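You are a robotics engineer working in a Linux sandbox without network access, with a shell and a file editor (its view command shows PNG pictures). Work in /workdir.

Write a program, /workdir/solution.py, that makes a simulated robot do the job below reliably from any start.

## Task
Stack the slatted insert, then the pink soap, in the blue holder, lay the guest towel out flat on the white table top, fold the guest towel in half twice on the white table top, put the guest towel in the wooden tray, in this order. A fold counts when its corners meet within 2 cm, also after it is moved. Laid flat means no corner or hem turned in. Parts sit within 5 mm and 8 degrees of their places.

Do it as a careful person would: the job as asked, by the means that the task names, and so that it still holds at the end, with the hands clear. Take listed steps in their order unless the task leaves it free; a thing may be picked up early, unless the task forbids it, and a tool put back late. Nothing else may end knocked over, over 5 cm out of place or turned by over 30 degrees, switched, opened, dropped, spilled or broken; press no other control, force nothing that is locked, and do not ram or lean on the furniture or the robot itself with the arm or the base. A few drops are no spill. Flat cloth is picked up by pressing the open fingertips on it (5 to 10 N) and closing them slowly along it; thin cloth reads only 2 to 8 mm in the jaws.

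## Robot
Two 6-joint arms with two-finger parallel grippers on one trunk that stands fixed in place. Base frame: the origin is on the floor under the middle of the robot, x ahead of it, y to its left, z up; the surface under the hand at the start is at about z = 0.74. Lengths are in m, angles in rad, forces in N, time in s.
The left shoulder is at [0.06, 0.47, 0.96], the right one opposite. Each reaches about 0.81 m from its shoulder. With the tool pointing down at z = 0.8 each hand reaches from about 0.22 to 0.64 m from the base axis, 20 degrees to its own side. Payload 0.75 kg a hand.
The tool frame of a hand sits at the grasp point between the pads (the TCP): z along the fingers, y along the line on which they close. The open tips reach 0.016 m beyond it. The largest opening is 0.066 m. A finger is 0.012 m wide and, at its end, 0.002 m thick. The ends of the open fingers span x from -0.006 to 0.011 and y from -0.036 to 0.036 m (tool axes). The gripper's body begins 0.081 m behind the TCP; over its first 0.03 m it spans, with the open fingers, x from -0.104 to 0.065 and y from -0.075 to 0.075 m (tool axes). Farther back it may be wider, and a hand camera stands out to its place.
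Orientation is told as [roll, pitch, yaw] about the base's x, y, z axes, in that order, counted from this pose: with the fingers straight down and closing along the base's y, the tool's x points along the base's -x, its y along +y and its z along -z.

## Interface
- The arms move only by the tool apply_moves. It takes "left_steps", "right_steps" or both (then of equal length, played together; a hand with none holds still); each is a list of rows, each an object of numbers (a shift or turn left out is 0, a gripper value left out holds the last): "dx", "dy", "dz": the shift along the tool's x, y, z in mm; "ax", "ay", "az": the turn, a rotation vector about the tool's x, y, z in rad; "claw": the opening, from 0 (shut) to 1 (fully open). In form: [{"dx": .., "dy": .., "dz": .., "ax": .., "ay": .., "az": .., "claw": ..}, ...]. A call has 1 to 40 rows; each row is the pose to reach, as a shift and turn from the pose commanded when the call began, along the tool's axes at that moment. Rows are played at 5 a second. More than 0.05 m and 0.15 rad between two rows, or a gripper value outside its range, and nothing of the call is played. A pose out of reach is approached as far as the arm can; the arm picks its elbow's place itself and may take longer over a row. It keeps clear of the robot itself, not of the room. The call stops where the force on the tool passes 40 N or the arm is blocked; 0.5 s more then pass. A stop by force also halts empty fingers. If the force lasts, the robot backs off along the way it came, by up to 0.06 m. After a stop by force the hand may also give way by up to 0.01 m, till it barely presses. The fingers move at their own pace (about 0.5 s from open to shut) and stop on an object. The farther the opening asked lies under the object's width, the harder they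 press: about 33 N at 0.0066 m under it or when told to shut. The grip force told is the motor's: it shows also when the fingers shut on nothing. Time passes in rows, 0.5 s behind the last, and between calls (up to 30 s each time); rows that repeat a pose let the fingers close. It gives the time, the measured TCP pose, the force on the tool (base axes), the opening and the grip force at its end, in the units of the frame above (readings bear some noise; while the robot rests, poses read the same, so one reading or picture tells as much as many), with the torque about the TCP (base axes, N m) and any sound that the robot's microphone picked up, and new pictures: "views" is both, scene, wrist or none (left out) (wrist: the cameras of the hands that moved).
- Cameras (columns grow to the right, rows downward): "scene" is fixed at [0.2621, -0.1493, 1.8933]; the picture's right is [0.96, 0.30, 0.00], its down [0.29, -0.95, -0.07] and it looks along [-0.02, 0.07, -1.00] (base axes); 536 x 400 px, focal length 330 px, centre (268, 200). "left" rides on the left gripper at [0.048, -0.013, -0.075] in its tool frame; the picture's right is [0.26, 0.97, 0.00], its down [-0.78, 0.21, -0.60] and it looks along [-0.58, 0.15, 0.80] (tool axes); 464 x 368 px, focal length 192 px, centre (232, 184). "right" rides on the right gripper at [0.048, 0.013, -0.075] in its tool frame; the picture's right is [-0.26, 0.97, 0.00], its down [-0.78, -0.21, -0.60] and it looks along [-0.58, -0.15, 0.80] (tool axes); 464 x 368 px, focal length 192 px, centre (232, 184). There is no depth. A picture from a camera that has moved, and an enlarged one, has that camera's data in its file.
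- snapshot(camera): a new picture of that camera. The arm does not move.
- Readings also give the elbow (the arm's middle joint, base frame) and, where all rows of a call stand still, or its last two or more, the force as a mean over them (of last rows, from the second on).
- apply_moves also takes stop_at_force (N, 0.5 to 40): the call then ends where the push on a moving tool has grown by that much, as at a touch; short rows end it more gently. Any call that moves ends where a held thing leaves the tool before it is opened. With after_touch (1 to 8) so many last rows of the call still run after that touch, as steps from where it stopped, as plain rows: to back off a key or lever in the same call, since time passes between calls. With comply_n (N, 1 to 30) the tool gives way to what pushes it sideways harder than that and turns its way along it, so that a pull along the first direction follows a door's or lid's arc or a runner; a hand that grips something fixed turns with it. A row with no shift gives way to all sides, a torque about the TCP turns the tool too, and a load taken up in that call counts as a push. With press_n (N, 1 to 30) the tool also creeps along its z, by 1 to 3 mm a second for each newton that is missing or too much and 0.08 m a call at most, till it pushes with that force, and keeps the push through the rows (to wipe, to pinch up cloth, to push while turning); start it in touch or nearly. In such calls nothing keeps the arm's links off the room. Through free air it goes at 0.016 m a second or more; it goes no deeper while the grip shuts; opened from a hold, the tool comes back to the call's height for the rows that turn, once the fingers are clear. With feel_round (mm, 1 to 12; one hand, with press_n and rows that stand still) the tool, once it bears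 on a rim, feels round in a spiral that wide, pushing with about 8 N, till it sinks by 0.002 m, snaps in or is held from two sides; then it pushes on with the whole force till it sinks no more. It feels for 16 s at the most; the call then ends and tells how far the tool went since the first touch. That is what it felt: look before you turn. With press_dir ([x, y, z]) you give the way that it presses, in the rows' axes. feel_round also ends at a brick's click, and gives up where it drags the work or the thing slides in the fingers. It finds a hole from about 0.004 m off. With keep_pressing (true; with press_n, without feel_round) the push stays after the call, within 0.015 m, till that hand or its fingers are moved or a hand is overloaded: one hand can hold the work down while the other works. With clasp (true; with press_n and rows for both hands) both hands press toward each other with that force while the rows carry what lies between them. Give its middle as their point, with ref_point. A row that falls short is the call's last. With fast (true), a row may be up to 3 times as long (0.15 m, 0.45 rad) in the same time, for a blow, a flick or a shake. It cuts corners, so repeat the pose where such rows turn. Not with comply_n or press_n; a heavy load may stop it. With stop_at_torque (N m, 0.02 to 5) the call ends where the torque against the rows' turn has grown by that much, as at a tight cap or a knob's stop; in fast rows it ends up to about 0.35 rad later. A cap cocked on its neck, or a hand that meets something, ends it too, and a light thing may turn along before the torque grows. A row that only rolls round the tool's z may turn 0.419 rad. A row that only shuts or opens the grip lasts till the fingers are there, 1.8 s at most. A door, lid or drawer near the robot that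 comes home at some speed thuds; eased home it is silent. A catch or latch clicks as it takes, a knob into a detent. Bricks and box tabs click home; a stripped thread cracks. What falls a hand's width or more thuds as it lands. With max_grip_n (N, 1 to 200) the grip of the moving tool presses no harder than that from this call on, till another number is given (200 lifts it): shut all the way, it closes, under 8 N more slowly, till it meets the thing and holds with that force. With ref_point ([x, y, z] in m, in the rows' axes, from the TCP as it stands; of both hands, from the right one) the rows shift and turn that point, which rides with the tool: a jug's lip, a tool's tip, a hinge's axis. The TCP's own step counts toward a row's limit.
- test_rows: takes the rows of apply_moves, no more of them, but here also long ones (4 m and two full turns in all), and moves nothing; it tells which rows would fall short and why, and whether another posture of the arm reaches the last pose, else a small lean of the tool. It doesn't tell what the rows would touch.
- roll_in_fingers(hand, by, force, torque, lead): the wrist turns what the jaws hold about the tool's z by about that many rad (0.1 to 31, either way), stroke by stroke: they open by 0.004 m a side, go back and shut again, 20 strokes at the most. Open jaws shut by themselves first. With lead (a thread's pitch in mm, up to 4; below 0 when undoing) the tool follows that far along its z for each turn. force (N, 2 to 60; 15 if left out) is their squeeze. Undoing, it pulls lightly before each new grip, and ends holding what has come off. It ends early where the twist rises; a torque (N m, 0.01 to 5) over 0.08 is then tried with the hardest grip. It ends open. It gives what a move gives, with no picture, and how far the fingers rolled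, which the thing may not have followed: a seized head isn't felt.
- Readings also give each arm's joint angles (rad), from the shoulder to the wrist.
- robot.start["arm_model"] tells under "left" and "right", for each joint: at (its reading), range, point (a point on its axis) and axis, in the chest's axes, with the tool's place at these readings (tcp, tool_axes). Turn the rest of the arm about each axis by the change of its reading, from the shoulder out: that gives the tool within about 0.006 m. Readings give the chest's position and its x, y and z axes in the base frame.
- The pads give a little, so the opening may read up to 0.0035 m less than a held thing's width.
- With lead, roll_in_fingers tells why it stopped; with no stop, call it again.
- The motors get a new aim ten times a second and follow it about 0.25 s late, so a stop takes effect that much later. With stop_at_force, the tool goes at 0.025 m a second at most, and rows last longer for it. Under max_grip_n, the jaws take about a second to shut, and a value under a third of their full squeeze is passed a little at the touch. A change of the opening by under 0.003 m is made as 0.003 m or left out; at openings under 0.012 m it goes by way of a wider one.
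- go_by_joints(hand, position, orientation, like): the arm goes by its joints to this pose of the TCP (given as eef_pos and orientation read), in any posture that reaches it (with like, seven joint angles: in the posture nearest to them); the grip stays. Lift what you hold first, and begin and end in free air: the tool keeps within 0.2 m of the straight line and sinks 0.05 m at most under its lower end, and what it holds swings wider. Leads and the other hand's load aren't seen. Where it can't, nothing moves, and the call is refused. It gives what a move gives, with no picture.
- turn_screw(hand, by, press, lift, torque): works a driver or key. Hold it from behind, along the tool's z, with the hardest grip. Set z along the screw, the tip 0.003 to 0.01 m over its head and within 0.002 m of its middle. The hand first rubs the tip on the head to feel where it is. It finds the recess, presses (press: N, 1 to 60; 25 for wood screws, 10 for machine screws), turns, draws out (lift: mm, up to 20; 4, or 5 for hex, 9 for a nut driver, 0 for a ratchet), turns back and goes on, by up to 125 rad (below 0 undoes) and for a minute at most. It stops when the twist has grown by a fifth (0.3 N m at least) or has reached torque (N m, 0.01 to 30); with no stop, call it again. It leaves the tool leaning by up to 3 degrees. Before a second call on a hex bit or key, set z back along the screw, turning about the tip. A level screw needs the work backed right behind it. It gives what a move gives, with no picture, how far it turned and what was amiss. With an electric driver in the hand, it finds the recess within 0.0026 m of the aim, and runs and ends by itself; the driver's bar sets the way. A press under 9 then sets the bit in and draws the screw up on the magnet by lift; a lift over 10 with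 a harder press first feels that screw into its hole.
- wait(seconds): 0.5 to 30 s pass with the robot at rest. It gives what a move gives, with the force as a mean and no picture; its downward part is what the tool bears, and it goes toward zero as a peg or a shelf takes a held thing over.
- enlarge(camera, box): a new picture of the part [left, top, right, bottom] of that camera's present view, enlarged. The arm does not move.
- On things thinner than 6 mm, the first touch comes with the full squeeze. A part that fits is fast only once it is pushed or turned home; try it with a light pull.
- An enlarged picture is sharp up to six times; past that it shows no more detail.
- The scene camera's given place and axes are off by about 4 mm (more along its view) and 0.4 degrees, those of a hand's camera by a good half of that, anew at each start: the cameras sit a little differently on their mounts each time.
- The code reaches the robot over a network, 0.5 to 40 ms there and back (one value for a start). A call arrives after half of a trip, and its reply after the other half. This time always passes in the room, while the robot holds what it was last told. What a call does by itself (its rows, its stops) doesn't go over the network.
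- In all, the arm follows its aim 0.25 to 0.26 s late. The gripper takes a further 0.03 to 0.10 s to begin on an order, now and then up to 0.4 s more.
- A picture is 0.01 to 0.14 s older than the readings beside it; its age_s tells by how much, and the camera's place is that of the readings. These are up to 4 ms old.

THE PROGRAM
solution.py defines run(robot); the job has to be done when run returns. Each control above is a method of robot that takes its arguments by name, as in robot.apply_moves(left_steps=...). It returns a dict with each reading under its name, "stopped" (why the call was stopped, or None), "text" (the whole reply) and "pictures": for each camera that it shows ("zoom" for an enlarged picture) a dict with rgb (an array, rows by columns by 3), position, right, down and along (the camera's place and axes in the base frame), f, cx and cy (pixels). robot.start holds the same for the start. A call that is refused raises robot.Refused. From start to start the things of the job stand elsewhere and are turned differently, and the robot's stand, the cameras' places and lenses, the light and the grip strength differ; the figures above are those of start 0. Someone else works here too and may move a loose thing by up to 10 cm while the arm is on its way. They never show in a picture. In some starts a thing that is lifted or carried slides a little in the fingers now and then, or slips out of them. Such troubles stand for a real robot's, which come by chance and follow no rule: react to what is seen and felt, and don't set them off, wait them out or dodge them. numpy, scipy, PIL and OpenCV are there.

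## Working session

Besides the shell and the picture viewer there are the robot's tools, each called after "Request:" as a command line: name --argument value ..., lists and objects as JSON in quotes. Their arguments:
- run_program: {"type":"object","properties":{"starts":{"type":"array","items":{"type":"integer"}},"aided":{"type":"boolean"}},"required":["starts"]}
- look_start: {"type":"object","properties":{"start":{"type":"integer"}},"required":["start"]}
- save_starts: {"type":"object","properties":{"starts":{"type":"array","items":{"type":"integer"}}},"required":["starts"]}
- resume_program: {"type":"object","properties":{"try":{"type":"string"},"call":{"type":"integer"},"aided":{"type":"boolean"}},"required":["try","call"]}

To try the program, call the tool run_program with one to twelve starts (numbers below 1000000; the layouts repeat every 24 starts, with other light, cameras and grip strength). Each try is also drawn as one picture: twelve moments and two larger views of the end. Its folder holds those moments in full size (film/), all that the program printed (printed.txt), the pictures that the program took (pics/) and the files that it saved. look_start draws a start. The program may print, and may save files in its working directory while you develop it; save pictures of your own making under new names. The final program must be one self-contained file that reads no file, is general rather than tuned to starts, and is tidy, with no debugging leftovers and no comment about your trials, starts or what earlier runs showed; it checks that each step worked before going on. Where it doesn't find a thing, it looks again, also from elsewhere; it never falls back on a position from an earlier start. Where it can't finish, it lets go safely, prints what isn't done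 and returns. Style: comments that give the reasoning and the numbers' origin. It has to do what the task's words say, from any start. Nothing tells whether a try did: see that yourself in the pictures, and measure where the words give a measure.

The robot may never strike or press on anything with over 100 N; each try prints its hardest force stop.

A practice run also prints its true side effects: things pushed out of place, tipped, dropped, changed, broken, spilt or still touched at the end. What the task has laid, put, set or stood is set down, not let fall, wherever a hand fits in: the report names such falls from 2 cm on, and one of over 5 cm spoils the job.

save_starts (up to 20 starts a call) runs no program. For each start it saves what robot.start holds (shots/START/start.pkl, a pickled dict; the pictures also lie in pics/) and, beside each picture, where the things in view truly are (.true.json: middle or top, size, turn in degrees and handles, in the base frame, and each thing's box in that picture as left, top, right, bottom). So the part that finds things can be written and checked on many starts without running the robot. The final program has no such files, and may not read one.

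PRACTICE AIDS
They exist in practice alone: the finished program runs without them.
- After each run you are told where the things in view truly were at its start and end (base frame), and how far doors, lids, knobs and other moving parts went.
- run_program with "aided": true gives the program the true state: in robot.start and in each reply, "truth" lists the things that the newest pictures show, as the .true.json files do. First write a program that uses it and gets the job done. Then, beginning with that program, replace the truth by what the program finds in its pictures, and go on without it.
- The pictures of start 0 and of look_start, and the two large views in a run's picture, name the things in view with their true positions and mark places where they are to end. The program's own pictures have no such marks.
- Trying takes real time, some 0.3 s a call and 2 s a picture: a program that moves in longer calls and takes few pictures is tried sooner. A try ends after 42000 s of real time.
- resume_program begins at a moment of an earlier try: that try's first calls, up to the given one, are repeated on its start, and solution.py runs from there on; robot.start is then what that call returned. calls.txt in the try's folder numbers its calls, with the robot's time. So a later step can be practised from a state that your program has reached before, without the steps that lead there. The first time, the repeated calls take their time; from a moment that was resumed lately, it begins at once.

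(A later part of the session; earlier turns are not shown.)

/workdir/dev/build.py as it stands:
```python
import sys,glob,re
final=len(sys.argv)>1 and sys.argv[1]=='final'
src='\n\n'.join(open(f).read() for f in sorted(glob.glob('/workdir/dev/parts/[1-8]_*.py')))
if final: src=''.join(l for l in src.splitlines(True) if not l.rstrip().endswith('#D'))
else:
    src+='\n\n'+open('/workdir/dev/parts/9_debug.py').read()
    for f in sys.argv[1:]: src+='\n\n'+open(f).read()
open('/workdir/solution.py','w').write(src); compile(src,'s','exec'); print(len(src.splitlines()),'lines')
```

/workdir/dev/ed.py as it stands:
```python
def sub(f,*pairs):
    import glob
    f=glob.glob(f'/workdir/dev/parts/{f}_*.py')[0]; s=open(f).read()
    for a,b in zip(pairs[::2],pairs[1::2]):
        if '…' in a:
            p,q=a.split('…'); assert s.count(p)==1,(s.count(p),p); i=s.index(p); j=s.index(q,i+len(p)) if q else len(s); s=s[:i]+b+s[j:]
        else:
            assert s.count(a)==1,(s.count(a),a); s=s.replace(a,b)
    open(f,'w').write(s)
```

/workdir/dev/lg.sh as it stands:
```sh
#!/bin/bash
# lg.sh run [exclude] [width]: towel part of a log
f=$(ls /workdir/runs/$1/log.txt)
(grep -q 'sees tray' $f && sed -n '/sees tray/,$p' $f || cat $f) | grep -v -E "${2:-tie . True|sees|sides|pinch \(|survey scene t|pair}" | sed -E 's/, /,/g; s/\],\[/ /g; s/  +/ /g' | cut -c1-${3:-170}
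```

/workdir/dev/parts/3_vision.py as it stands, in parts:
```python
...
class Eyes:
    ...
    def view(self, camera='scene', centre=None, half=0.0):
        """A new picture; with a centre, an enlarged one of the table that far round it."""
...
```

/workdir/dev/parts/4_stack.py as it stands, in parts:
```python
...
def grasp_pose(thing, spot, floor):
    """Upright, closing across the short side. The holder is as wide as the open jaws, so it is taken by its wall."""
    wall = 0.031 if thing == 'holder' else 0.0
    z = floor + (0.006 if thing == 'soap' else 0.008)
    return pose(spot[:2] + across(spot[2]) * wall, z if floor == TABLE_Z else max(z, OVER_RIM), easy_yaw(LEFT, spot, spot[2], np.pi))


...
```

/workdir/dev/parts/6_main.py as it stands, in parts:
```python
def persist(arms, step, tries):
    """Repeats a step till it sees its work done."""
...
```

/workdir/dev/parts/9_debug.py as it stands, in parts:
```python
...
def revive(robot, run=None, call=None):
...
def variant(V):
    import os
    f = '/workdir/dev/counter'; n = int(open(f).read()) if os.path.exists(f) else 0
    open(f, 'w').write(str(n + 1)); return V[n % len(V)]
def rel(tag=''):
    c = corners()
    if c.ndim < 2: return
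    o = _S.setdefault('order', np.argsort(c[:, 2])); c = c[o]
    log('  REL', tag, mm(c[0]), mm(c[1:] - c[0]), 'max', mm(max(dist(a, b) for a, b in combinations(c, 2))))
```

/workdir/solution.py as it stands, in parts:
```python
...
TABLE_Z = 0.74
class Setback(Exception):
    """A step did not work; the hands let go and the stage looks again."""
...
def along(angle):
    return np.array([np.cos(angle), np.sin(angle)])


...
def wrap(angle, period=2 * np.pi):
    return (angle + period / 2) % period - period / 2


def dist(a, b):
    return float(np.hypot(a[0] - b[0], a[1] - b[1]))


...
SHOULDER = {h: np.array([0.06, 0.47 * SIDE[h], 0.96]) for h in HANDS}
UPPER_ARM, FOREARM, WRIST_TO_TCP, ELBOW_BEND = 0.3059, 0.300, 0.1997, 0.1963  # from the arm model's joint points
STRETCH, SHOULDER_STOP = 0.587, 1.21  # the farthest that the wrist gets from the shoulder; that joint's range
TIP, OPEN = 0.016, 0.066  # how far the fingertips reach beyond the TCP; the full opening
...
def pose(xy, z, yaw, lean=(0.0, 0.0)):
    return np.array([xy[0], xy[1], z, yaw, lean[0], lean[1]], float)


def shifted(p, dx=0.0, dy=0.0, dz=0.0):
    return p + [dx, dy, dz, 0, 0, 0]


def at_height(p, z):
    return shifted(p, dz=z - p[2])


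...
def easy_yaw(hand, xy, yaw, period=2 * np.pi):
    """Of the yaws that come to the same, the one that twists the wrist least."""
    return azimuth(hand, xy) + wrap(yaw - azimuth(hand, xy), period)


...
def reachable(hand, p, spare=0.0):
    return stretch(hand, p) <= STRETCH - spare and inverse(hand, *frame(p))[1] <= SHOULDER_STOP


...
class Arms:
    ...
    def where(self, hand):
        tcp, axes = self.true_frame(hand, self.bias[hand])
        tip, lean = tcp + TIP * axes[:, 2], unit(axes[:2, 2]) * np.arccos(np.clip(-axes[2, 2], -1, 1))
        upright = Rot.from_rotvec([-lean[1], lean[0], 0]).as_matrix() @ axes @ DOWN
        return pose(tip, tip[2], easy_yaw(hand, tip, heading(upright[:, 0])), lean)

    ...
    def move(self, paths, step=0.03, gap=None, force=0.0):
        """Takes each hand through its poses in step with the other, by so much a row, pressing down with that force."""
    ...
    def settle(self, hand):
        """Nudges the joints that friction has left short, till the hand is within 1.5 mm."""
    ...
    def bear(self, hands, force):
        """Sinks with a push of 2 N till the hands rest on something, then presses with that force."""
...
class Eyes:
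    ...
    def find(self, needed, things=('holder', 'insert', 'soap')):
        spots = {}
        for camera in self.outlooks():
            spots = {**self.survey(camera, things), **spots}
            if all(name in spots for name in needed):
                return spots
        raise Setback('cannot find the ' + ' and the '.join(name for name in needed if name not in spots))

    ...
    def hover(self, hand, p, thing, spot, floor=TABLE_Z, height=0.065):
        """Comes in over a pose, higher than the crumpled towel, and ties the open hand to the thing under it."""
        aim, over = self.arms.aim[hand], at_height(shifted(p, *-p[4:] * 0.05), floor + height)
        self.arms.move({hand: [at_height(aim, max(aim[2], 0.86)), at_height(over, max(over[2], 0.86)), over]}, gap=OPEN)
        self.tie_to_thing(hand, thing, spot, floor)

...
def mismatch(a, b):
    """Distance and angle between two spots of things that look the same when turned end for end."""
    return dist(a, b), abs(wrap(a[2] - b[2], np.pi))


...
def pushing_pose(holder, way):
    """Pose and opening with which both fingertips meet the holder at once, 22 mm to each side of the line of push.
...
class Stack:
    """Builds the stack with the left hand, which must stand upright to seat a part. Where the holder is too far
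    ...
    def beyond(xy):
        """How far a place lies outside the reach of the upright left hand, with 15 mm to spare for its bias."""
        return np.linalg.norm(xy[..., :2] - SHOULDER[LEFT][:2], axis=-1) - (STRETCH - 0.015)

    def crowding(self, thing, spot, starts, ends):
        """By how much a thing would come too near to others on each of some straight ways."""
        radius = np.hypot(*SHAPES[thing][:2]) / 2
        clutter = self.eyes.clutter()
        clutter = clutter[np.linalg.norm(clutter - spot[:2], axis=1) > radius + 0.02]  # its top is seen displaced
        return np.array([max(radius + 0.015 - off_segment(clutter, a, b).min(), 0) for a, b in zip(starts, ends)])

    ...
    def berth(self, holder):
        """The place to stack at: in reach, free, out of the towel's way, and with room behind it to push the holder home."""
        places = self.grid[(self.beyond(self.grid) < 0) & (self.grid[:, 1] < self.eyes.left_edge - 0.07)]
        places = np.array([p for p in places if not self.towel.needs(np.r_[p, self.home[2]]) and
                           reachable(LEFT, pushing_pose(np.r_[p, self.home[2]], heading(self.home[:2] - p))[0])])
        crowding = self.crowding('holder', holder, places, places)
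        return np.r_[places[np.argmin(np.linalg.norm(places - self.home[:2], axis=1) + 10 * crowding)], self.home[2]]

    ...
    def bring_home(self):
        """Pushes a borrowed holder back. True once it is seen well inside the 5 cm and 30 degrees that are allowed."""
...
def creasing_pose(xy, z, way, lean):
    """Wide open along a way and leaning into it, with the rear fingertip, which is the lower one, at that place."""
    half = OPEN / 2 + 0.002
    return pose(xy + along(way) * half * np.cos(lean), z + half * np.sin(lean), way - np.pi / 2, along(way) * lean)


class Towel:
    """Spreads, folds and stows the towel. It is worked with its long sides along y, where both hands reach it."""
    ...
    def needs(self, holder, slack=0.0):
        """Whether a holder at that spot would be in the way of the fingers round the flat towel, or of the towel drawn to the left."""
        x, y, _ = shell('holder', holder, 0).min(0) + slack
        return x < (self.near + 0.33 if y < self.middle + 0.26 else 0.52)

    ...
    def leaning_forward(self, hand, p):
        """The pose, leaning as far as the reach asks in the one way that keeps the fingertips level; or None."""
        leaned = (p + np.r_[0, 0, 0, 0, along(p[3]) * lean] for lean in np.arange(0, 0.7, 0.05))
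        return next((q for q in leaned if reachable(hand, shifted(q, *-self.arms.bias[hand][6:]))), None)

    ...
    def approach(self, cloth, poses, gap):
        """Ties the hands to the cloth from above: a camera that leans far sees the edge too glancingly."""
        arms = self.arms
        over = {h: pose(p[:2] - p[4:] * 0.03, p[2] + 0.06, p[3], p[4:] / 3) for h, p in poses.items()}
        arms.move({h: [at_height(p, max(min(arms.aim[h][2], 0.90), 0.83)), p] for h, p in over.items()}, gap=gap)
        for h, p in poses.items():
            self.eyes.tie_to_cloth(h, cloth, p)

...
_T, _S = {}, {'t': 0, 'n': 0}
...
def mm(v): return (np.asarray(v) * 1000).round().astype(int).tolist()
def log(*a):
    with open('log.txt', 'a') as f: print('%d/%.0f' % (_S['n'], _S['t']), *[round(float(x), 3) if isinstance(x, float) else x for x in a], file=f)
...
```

View /workdir/m1.png

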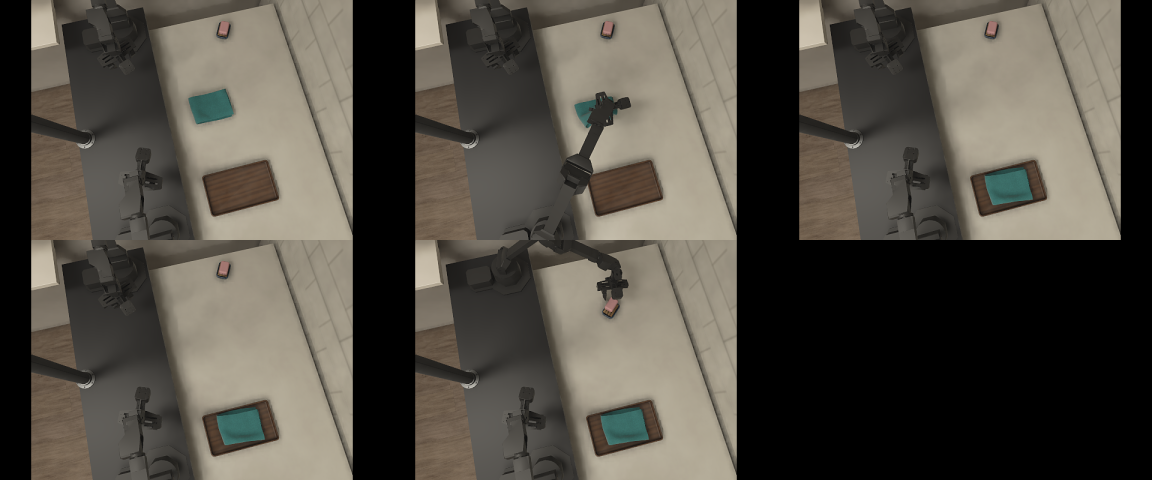

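```bash
cd /workdir; cd dev && python3 - <<'E'
from ed import sub
sub(4,"def pushing_pose(holder, way):…class Stack",'''def plan_push(holder, home, left_edge):
    """The best single push towards home, with both fingertips square against one side: its cost, poses and opening.
    The holder follows the hand along an arc, or aslant, as long as the line of force runs between the fingertips."""
    lean = 0.4  # the fingers widen upwards; leaning, they stay off the soap
    side, slant, turn, length = (g.reshape(-1, 1) for g in np.meshgrid(
        range(4), np.linspace(-0.4, 0.4, 9), np.linspace(-1.2, 1.2, 25), dist(holder, home) * np.linspace(0.5, 1.1, 7)))
    depth, gap = np.where(side % 2, 0.033, 0.046), np.where(side % 2, 0.054, 0.040)  # the flat part of each side
    line = depth * np.tan(abs(slant)) + 0.04 ** 2 * abs(turn) / length  # its friction acts about 4 cm from its middle
    share = np.linspace(0, 1, 7)
    first = holder[2] + side * np.pi / 2
    middles = holder[:2, None, None] + along(first + slant + turn * share / 2) * length * share * np.sinc(turn * share / 2 / np.pi)
    yaws = first + turn * share
    fingers = middles - along(yaws) * (depth + 0.005)
    wrists = fingers - along(yaws) * ((WRIST_TO_TCP + TIP) * np.sin(lean) + 0.015 * (share == 0))
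    wall = left_edge + 0.05  # as near as the wrist may come to the wall beyond the table
    barred = (np.hypot(*wrists - SHOULDER[LEFT][:2, None, None]) > STRETCH - 0.012) | (wrists[1] > wall)
    strain = line[:, 0] / (gap[:, 0] / 2 - 0.006)
    costs = ((np.hypot(*middles[..., -1] - home[:2, None]) / 0.025) ** 2 + (wrap(holder[2] + turn[:, 0] - home[2], np.pi) / 0.2) ** 2 +
             strain ** 2 + 1000 * (barred.any(1) | (strain > 1)))
    k = np.argmin(costs)
    unwound = yaws[k] - yaws[k, 0] + easy_yaw(LEFT, holder, yaws[k, 0])
    return costs[k], [pose(xy, TABLE_Z + 0.008, yaw, along(yaw) * lean) for xy, yaw in zip(fingers[:, k].T, unwound)], gap[k, 0]


''',
"        self.home = None  # where the holder stood before it was borrowed\n","        self.home, self.borrowed = None, False  # where the holder stood when a hand first touched it\n",
"    def berth(self, holder):…    def slide",'''    def berth(self, holder):
        """The spot to stack at: in reach, free, out of the towel's way, and so turned that one push takes the holder home."""
        places = self.grid[(self.beyond(self.grid) < 0) & (self.grid[:, 1] < self.eyes.left_edge - 0.07)]
        spots = [np.r_[p, self.home[2] + turn] for p in places[places[:, 0] > 0.54] for turn in np.linspace(-1.2, 1.2, 9)]
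        spots = np.array([s for s in spots if not self.towel.needs(s)])
        costs = [plan_push(s, self.home, self.eyes.left_edge)[0] + 5 * dist(s, self.home) for s in spots]
        return spots[np.argmin(costs + 50 * self.crowding('holder', holder, spots[:, :2], spots[:, :2]))]

''',
"            self.home = holder if self.home is None else self.home\n","            self.home = self.home if self.borrowed else holder\n",
"        self.eyes.hover(hand, start, thing, spot)\n","        self.eyes.hover(hand, start, thing, spot)\n        self.borrowed |= thing == 'holder'\n",
"        self.eyes.hover(LEFT, grasp, thing, spot, floor)\n","        self.eyes.hover(LEFT, grasp, thing, spot, floor)\n        self.borrowed |= thing == 'holder'\n",
"    def bring_home(self):…",'''    def bring_home(self):
        """Pushes a borrowed holder back. True once it is seen well inside the 5 cm and 30 degrees that are allowed."""
        if not self.borrowed:
            return True
        arms, holder = self.arms, self.eyes.find(['holder'])['holder']
        offset, angle = mismatch(holder, self.home)
        if offset < 0.04 and angle < 0.42:
            return True
        cost, path, gap = plan_push(holder, self.home, self.eyes.left_edge)
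        start, end = (shifted(p, *along(p[3]) * -0.015) for p in (path[0], path[-1]))
        log('push', holder, self.home, cost, start, end, gap)  #D
        self.eyes.hover(LEFT, pose(holder, 0, start[3]), 'holder', holder, height=0.11)
        arms.move({LEFT: [shifted(start, *-start[4:] * 0.08, 0.08), shifted(start, dz=0.02)]}, step=0.015, gap=gap)
        arms.settle(LEFT)
        arms.move({LEFT: [start] + path + [end]}, step=0.006)
        return False
''',"offset < 0.003 and angle < 0.09","offset < 0.0035 and angle < 0.09")
sub(2,"""        for h in hands:
            self.aim[h], self.lag[h] = at_height(self.aim[h], self.where(h)[2]), np.zeros(6)
        self.move({h: self.aim[h] for h in hands}, force=force)
""","""        for _ in range(1 + int(force / 10)):  # cloth gives under a hard press, which takes the press away again
            for h in hands:
                self.aim[h], self.lag[h] = at_height(self.aim[h], self.where(h)[2]), np.zeros(6)
            self.move({h: self.aim[h] for h in hands}, force=force)
""")
sub(5,"        outside = creasing_pose(…        arms.bear([RIGHT], 20.0)","""        against = self.leaning_forward(RIGHT, creasing_pose(crease + along(way) * _S.get('s0', 0.0), TABLE_Z + 0.004, way, _S.get('lean', 0.08)))
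        if against is None:
            raise Setback('the folded towel is out of reach')
        self.approach(cloth, {RIGHT: shifted(against, dz=0.015)}, OPEN)
        arms.move({RIGHT: shifted(against, dz=0.02)}, step=0.008)
        arms.settle(RIGHT)
        arms.move({RIGHT: shifted(against, dz=0.008)}, step=0.004)
""")
E
cat > t8.py <<'E'
import sys,json,glob,time; sys.path.insert(0,'/workdir')
from solution import *
H=[(48,13,-152,52,0),(61,38,-10,67,.06),(51,-7,-22,52,0),(63,22,-28,67,.11),(52,14,-73,57,0),(70,30,30,62,0),(53,17,62,52,0),(51,13,-113,52,0),(55,16,-109,47,0),(68,23,64,72,.04),(49,28,-95,62,.13),(54,25,157,52,.02),(53,11,-58,52,0),(48,24,-171,62,.08),(57,23,33,62,.12),(58,30,10,67,.15),(64,11,-110,57,.01),(50,11,142,67,.09),(68,42,-29,62,0),(49,21,-1,62,.07),(61,22,-166,57,0),(70,22,16,67,.02),(52,-2,-122,62,.02),(47,17,-134,47,0)]
class O: pass
for i,(x,y,a,le,mid) in enumerate(H):
    e=O(); e.left_edge=le/100-.01; xs,ys=np.arange(0.1,0.85,0.01),np.arange(-0.4,0.9,0.01); e.grid=np.dstack(np.meshgrid(xs,ys,indexing='ij')); e.clutter=lambda:np.array([[0.,0.]])
    t=Towel.__new__(Towel); t.middle=mid; t.near=.255; s=Stack(None,e,t); s.home=np.array([x/100,y/100,wrap(np.radians(a),np.pi)])
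    t0=time.time(); b=s.berth(s.home); c,P,g=plan_push(b,s.home,e.left_edge)
    print(i,mm(s.home),'berth',mm(b[:2]),'turn %.1f cost %.1f gap %.3f yaw %.1f %.1f'%(b[2]-s.home[2],c,g,P[0][3],P[-1][3]),all(reachable(LEFT,p) for p in P),'%.1fs'%(time.time()-t0))
E
cd ..; python3 dev/build.py; python3 dev/t8.py
```

```text
1300 lines
0 [480, 130, 489] berth [580, 360] turn -0.9 cost 1.1 gap 0.054 yaw -2.0 -1.2 True 0.7s
1 [610, 380, -175] berth [600, 380] turn 0.0 cost 0.0 gap 0.040 yaw -0.2 -0.2 True 1.4s
2 [510, -70, -384] berth [580, 300] turn 0.3 cost 6.5 gap 0.054 yaw -1.7 -1.7 True 0.7s
3 [630, 220, -489] berth [560, 420] turn -1.2 cost 1.1 gap 0.040 yaw -1.7 -0.5 True 1.2s
4 [520, 140, -1274] berth [580, 360] turn -0.6 cost 1.1 gap 0.040 yaw -1.9 -1.4 True 1.1s
5 [700, 300, 524] berth [620, 380] turn 0.3 cost 0.3 gap 0.054 yaw -0.7 -1.0 True 1.4s
6 [530, 170, 1082] berth [580, 320] turn 0.3 cost 0.1 gap 0.040 yaw -1.8 -2.1 True 0.8s
7 [510, 130, 1169] berth [560, 320] turn 0.3 cost 0.0 gap 0.040 yaw -1.7 -2.0 True 0.7s
8 [550, 160, 1239] berth [580, 320] turn 0.3 cost 0.0 gap 0.040 yaw -1.6 -1.9 True 0.5s
9 [680, 230, 1117] berth [600, 340] turn -0.9 cost 0.3 gap 0.054 yaw -1.4 -0.5 True 1.8s
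10 [490, 280, 1484] berth [560, 500] turn 0.0 cost 0.5 gap 0.040 yaw -1.7 -1.7 True 0.6s
11 [540, 250, -401] berth [580, 340] turn 0.0 cost 0.0 gap 0.054 yaw -2.0 -2.0 True 0.6s
12 [530, 110, -1012] berth [580, 400] turn -0.9 cost 1.4 gap 0.040 yaw -1.9 -1.1 True 0.8s
13 [480, 240, 157] berth [580, 480] turn -0.3 cost 0.6 gap 0.054 yaw -1.7 -1.4 True 0.9s
14 [570, 230, 576] berth [580, 420] turn -0.6 cost 0.6 gap 0.054 yaw -1.6 -1.0 True 0.7s
15 [580, 300, 175] berth [580, 460] turn -0.3 cost 0.0 gap 0.054 yaw -1.7 -1.4 True 0.9s
16 [640, 110, 1222] berth [580, 320] turn -1.2 cost 1.1 gap 0.054 yaw -1.5 -0.4 True 1.1s
17 [500, 110, -663] berth [600, 400] turn 0.6 cost 0.2 gap 0.054 yaw -1.6 -2.2 True 1.4s
18 [680, 420, -506] berth [620, 460] turn 0.0 cost 0.1 gap 0.040 yaw -0.5 -0.5 True 1.5s
19 [490, 210, -17] berth [580, 380] turn -0.3 cost 0.4 gap 0.054 yaw -1.9 -1.6 True 1.0s
20 [610, 220, 244] berth [600, 300] turn 0.0 cost 0.0 gap 0.054 yaw -1.3 -1.3 True 1.1s
21 [700, 220, 279] berth [620, 360] turn 0.0 cost 2.2 gap 0.054 yaw -1.3 -1.1 True 1.7s
22 [520, -20, 1012] berth [580, 400] turn -1.2 cost 3.0 gap 0.054 yaw -1.8 -0.8 True 1.3s
23 [470, 170, 803] berth [560, 340] turn 0.6 cost 0.2 gap 0.040 yaw -1.7 -2.3 True 0.5s
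```

```bash
cd /workdir/dev && python3 - <<'E'
from ed import sub
sub(4,"""        grasp = grasp_pose(thing, spot, floor)
""","""        turn = wrap(goal[2] - spot[2], np.pi)
        grasp, place = grasp_pose(thing, spot, floor), grasp_pose(thing, np.r_[goal[:2], spot[2] + turn], TABLE_Z)
        grasp[3] = easy_yaw(LEFT, (spot + goal) / 2, spot[2] + turn / 2, np.pi) - turn / 2
        place[3] = grasp[3] + turn
""","""        turn = wrap(goal[2] - spot[2], np.pi)
        place = grasp_pose(thing, np.r_[goal[:2], spot[2] + turn], TABLE_Z)
""","","""        if thing == 'holder':  # a part may go in end for end, but the holder keeps its heading
            place[3] = grasp[3] + turn
""","","easy_yaw(LEFT, spot, spot[2], np.pi))","spot[2])")
E
echo 0 > counter; cat > x5.py <<'E'
V = [(q, s) for q in (0, 1) for s in (-.006, .003, .012)]
def run(robot):
    q, _S['s0'] = v = variant(V); log(v); _S['lean'] = .07
    arms, eyes, towel, stack = revive(robot, *[('120_start6', 404), ('122_start6', 431)][q]); stack.borrowed = True
    eyes.view(); rel(); persist(arms, towel.step, 1); rel()
    if v == V[0]: print(persist(arms, stack.bring_home, 2))
E
cd ..; python3 dev/build.py dev/x5.py; sed -n '403,405p' runs/120_start6/calls.txt; sed -n '430,432p' runs/122_start6/calls.txt
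```

```text
1307 lines
403 567.1 s apply_moves
404 567.1 s snapshot
405 567.1 s enlarge
430 605.2 s apply_moves
431 605.2 s snapshot
432 605.2 s enlarge
```

Request:
resume_program --try "120_start6" --call 404 --aided true

```text
start 6: the program ran to its end; ended at 648 s after 44 calls; force stops 0; side effects: guest dish is still touched; picture: runs/123_start6/film.png
truly, at the start (base frame, m): soap holder middle [0.526, 0.171, 0.748], turned 62.0 degrees; slatted insert middle [0.624, 0.336, 0.748], turned 39.0 degrees; guest soap middle [0.545, -0.054, 0.753], turned -126.0 degrees; guest towel middle [0.297, 0.215, 0.758], its own corners [[0.284, 0.311, 0.743], [0.249, 0.185, 0.743], [0.359, 0.044, 0.743], [0.371, 0.322, 0.743]], 34% lying open; white table top top [0.52, -0.12, 0.74], turned -90.0 degrees; towel tray top [0.433, -0.378, 0.746], turned -89.0 degrees; wooden tray middle [0.433, -0.378, 0.751], turned -89.0 degrees
truly, at the end (base frame, m): soap holder middle [0.567, 0.153, 0.748], turned 75.0 degrees; slatted insert middle [0.564, 0.154, 0.754], turned 75.0 degrees; guest soap middle [0.569, 0.155, 0.776], turned 77.0 degrees; guest towel middle [0.436, -0.374, 0.759], its own corners [[0.527, -0.303, 0.752], [0.525, -0.304, 0.766], [0.531, -0.307, 0.761], [0.526, -0.315, 0.756]], 26% lying open; white table top top [0.52, -0.12, 0.74], turned -90.0 degrees; towel tray top [0.433, -0.378, 0.746], turned -89.0 degrees
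False
```

Request:
resume_program --try "120_start6" --call 404 --aided true

```text
start 6: the program ran to its end; ended at 599 s after 27 calls; force stops 0; side effects: none; picture: runs/124_start6/film.png
truly, at the start (base frame, m): soap holder middle [0.526, 0.171, 0.748], turned 62.0 degrees; slatted insert middle [0.624, 0.336, 0.748], turned 39.0 degrees; guest soap middle [0.545, -0.054, 0.753], turned -126.0 degrees; guest towel middle [0.297, 0.215, 0.758], its own corners [[0.284, 0.311, 0.743], [0.249, 0.185, 0.743], [0.359, 0.044, 0.743], [0.371, 0.322, 0.743]], 34% lying open; white table top top [0.52, -0.12, 0.74], turned -90.0 degrees; towel tray top [0.433, -0.378, 0.746], turned -89.0 degrees; wooden tray middle [0.433, -0.378, 0.751], turned -89.0 degrees
truly, at the end (base frame, m): soap holder middle [0.566, 0.427, 0.748], turned 63.0 degrees; slatted insert middle [0.566, 0.427, 0.754], turned 63.0 degrees; guest soap middle [0.566, 0.426, 0.776], turned 63.0 degrees; guest towel middle [0.433, -0.367, 0.761], its own corners [[0.507, -0.266, 0.781], [0.521, -0.309, 0.769], [0.524, -0.307, 0.763], [0.517, -0.312, 0.758]], 29% lying open; white table top top [0.52, -0.12, 0.74], turned -90.0 degrees; towel tray top [0.433, -0.378, 0.746], turned -89.0 degrees; wooden tray middle [0.433, -0.378, 0.751], turned -89.0 degrees
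```

Request:
resume_program --try "120_start6" --call 404 --aided true

```text
start 6: the program ran to its end; ended at 597 s after 24 calls; force stops 0; side effects: none; picture: runs/125_start6/film.png
truly, at the start (base frame, m): soap holder middle [0.526, 0.171, 0.748], turned 62.0 degrees; slatted insert middle [0.624, 0.336, 0.748], turned 39.0 degrees; guest soap middle [0.545, -0.054, 0.753], turned -126.0 degrees; guest towel middle [0.297, 0.215, 0.758], its own corners [[0.284, 0.311, 0.743], [0.249, 0.185, 0.743], [0.359, 0.044, 0.743], [0.371, 0.322, 0.743]], 34% lying open; white table top top [0.52, -0.12, 0.74], turned -90.0 degrees; towel tray top [0.433, -0.378, 0.746], turned -89.0 degrees; wooden tray middle [0.433, -0.378, 0.751], turned -89.0 degrees
truly, at the end (base frame, m): soap holder middle [0.566, 0.427, 0.748], turned 63.0 degrees; slatted insert middle [0.566, 0.427, 0.754], turned 63.0 degrees; guest soap middle [0.566, 0.426, 0.776], turned 63.0 degrees; guest towel middle [0.431, -0.38, 0.762], its own corners [[0.508, -0.301, 0.75], [0.512, -0.307, 0.767], [0.515, -0.305, 0.76], [0.509, -0.306, 0.755]], 23% lying open; white table top top [0.52, -0.12, 0.74], turned -90.0 degrees; towel tray top [0.433, -0.378, 0.746], turned -89.0 degrees; wooden tray middle [0.433, -0.378, 0.751], turned -89.0 degrees
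```

Request:
resume_program --try "122_start6" --call 431 --aided true

```text
start 6: the program ran to its end; ended at 637 s after 27 calls; force stops 0; side effects: none; picture: runs/126_start6/film.png
truly, at the start (base frame, m): soap holder middle [0.526, 0.171, 0.748], turned 62.0 degrees; slatted insert middle [0.624, 0.336, 0.748], turned 39.0 degrees; guest soap middle [0.545, -0.054, 0.753], turned -126.0 degrees; guest towel middle [0.297, 0.215, 0.758], its own corners [[0.284, 0.311, 0.743], [0.249, 0.185, 0.743], [0.359, 0.044, 0.743], [0.371, 0.322, 0.743]], 34% lying open; white table top top [0.52, -0.12, 0.74], turned -90.0 degrees; towel tray top [0.433, -0.378, 0.746], turned -89.0 degrees; wooden tray middle [0.433, -0.378, 0.751], turned -89.0 degrees
truly, at the end (base frame, m): soap holder middle [0.566, 0.427, 0.748], turned 63.0 degrees; slatted insert middle [0.566, 0.427, 0.754], turned 63.0 degrees; guest soap middle [0.566, 0.426, 0.776], turned 63.0 degrees; guest towel middle [0.436, -0.373, 0.759], its own corners [[0.53, -0.302, 0.752], [0.522, -0.307, 0.764], [0.537, -0.324, 0.76], [0.528, -0.309, 0.757]], 26% lying open; white table top top [0.52, -0.12, 0.74], turned -90.0 degrees; towel tray top [0.433, -0.378, 0.746], turned -89.0 degrees; wooden tray middle [0.433, -0.378, 0.751], turned -89.0 degrees
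```

Request:
resume_program --try "122_start6" --call 431 --aided true

```text
start 6: the program ran to its end; ended at 636 s after 27 calls; force stops 0; side effects: none; picture: runs/127_start6/film.png
truly, at the start (base frame, m): soap holder middle [0.526, 0.171, 0.748], turned 62.0 degrees; slatted insert middle [0.624, 0.336, 0.748], turned 39.0 degrees; guest soap middle [0.545, -0.054, 0.753], turned -126.0 degrees; guest towel middle [0.297, 0.215, 0.758], its own corners [[0.284, 0.311, 0.743], [0.249, 0.185, 0.743], [0.359, 0.044, 0.743], [0.371, 0.322, 0.743]], 34% lying open; white table top top [0.52, -0.12, 0.74], turned -90.0 degrees; towel tray top [0.433, -0.378, 0.746], turned -89.0 degrees; wooden tray middle [0.433, -0.378, 0.751], turned -89.0 degrees
truly, at the end (base frame, m): soap holder middle [0.566, 0.427, 0.748], turned 63.0 degrees; slatted insert middle [0.566, 0.427, 0.754], turned 63.0 degrees; guest soap middle [0.566, 0.426, 0.776], turned 63.0 degrees; guest towel middle [0.436, -0.378, 0.759], its own corners [[0.536, -0.313, 0.753], [0.523, -0.32, 0.764], [0.541, -0.34, 0.761], [0.534, -0.327, 0.756]], 27% lying open; white table top top [0.52, -0.12, 0.74], turned -90.0 degrees; towel tray top [0.433, -0.378, 0.746], turned -89.0 degrees; wooden tray middle [0.433, -0.378, 0.751], turned -89.0 degrees
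```

Request:
resume_program --try "122_start6" --call 431 --aided true

```text
start 6: the program ran to its end; ended at 636 s after 27 calls; force stops 0; side effects: none; picture: runs/128_start6/film.png
truly, at the start (base frame, m): soap holder middle [0.526, 0.171, 0.748], turned 62.0 degrees; slatted insert middle [0.624, 0.336, 0.748], turned 39.0 degrees; guest soap middle [0.545, -0.054, 0.753], turned -126.0 degrees; guest towel middle [0.297, 0.215, 0.758], its own corners [[0.284, 0.311, 0.743], [0.249, 0.185, 0.743], [0.359, 0.044, 0.743], [0.371, 0.322, 0.743]], 34% lying open; white table top top [0.52, -0.12, 0.74], turned -90.0 degrees; towel tray top [0.433, -0.378, 0.746], turned -89.0 degrees; wooden tray middle [0.433, -0.378, 0.751], turned -89.0 degrees
truly, at the end (base frame, m): soap holder middle [0.566, 0.427, 0.748], turned 63.0 degrees; slatted insert middle [0.566, 0.427, 0.754], turned 63.0 degrees; guest soap middle [0.566, 0.426, 0.776], turned 63.0 degrees; guest towel middle [0.435, -0.367, 0.763], its own corners [[0.522, -0.287, 0.77], [0.509, -0.303, 0.772], [0.529, -0.313, 0.769], [0.514, -0.298, 0.76]], 26% lying open; white table top top [0.52, -0.12, 0.74], turned -90.0 degrees; towel tray top [0.433, -0.378, 0.746], turned -89.0 degrees; wooden tray middle [0.433, -0.378, 0.751], turned -89.0 degrees
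```

```bash
cd /workdir && for r in $(seq 123 128); do dev/lg.sh "$r*" 'cloth|tie . True|sides|scene t|extent' 130; done
```

```text
0/0 (0,-0.006)
407/568 REL [488,98,744] [[-3,2,6 1,9,12 -6,7,18]] max 9
422/581 at [0,1,2,16,12,-9] [0.0,2.9,17.5]
423/584 clamp 22.8
424/586 clamp 17.1
429/597 REL [527,-303,752] [[-1,-12,4 4,-4,9 -2,-1,14]] max 12
432/601 survey scene h [576,422,1096] 0.70 e[10,-5,-4] i [575,421,1107] 0.53 e[9,-6,7] s [576,421,1103] 0.97 e[10,-5,3]
432/601 push [0.576 0.422 1.096] [0.536 0.164 1.078] 37.02 [ 0.529 0.447 0.748 -0.475 0.356 -0.183] [ 0.627 0.254 0.748 -1.275 0.1
434/606 sees holder [-1,-2,-13] 0.48
443/628 survey scene h [710,321,1470] 0.55 e[11,-6,4] i [707,321,1463] 0.55 e[11,-6,14] s [710,323,1502] 0.97 e[11,-5,1]
443/628 push [0.71 0.321 1.47 ] [0.536 0.164 1.078] 1003.622 [ 0.716 0.387 0.748 -1.671 -0.04 -0.398] [ 0.589 0.206 0.748 -2.171 -
445/634 sees holder [-1,0,-18] 0.36
0/0 (0,0.003)
407/568 REL [488,98,744] [[-3,2,6 1,9,12 -6,7,18]] max 9
424/582 at [-1,0,2,15,13,-11] [-0.9,0.6,16.5]
425/586 clamp 19.4
426/588 clamp 11.8
431/599 REL [507,-266,781] [[10,-46,-23 17,-41,-18 14,-43,-12]] max 47
0/0 (0,0.012)
407/568 REL [488,98,744] [[-3,2,6 1,9,12 -6,7,18]] max 9
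421/580 at [-2,0,5,20,13,-19] [2.2,6.2,18.0]
422/584 clamp 23.6
423/586 clamp 16.0
428/597 REL [508,-301,750] [[1,-5,5 7,-4,10 4,-6,17]] max 8
0/0 (1,-0.006)
434/606 REL [494,97,746] [[-3,2,5 2,-12,9 -14,6,13]] max 24
451/620 at [0,0,1,16,10,-7] [0.6,2.8,17.1]
452/624 clamp 23.6
453/626 clamp 16.0
458/637 REL [530,-302,752] [[-2,-7,5 7,-22,8 -8,-5,12]] max 23
0/0 (1,0.003)
434/606 REL [494,97,746] [[-3,2,5 2,-12,9 -14,6,13]] max 24
451/621 at [0,-1,2,12,14,-14] [-2.1,-2.0,17.2]
452/624 clamp 27.7
453/626 clamp 16.3
458/636 REL [536,-313,753] [[-2,-14,3 5,-27,8 -13,-7,11]] max 27
0/0 (1,0.012)
434/606 REL [494,97,746] [[-3,2,5 2,-12,9 -14,6,13]] max 24
451/620 at [-1,-1,5,19,18,-21] [-0.8,1.3,18.3]
452/624 clamp 29.3
453/626 clamp 15.2
458/636 REL [522,-287,770] [[-8,-11,-10 7,-26,-1 -13,-16,2]] max 27
```

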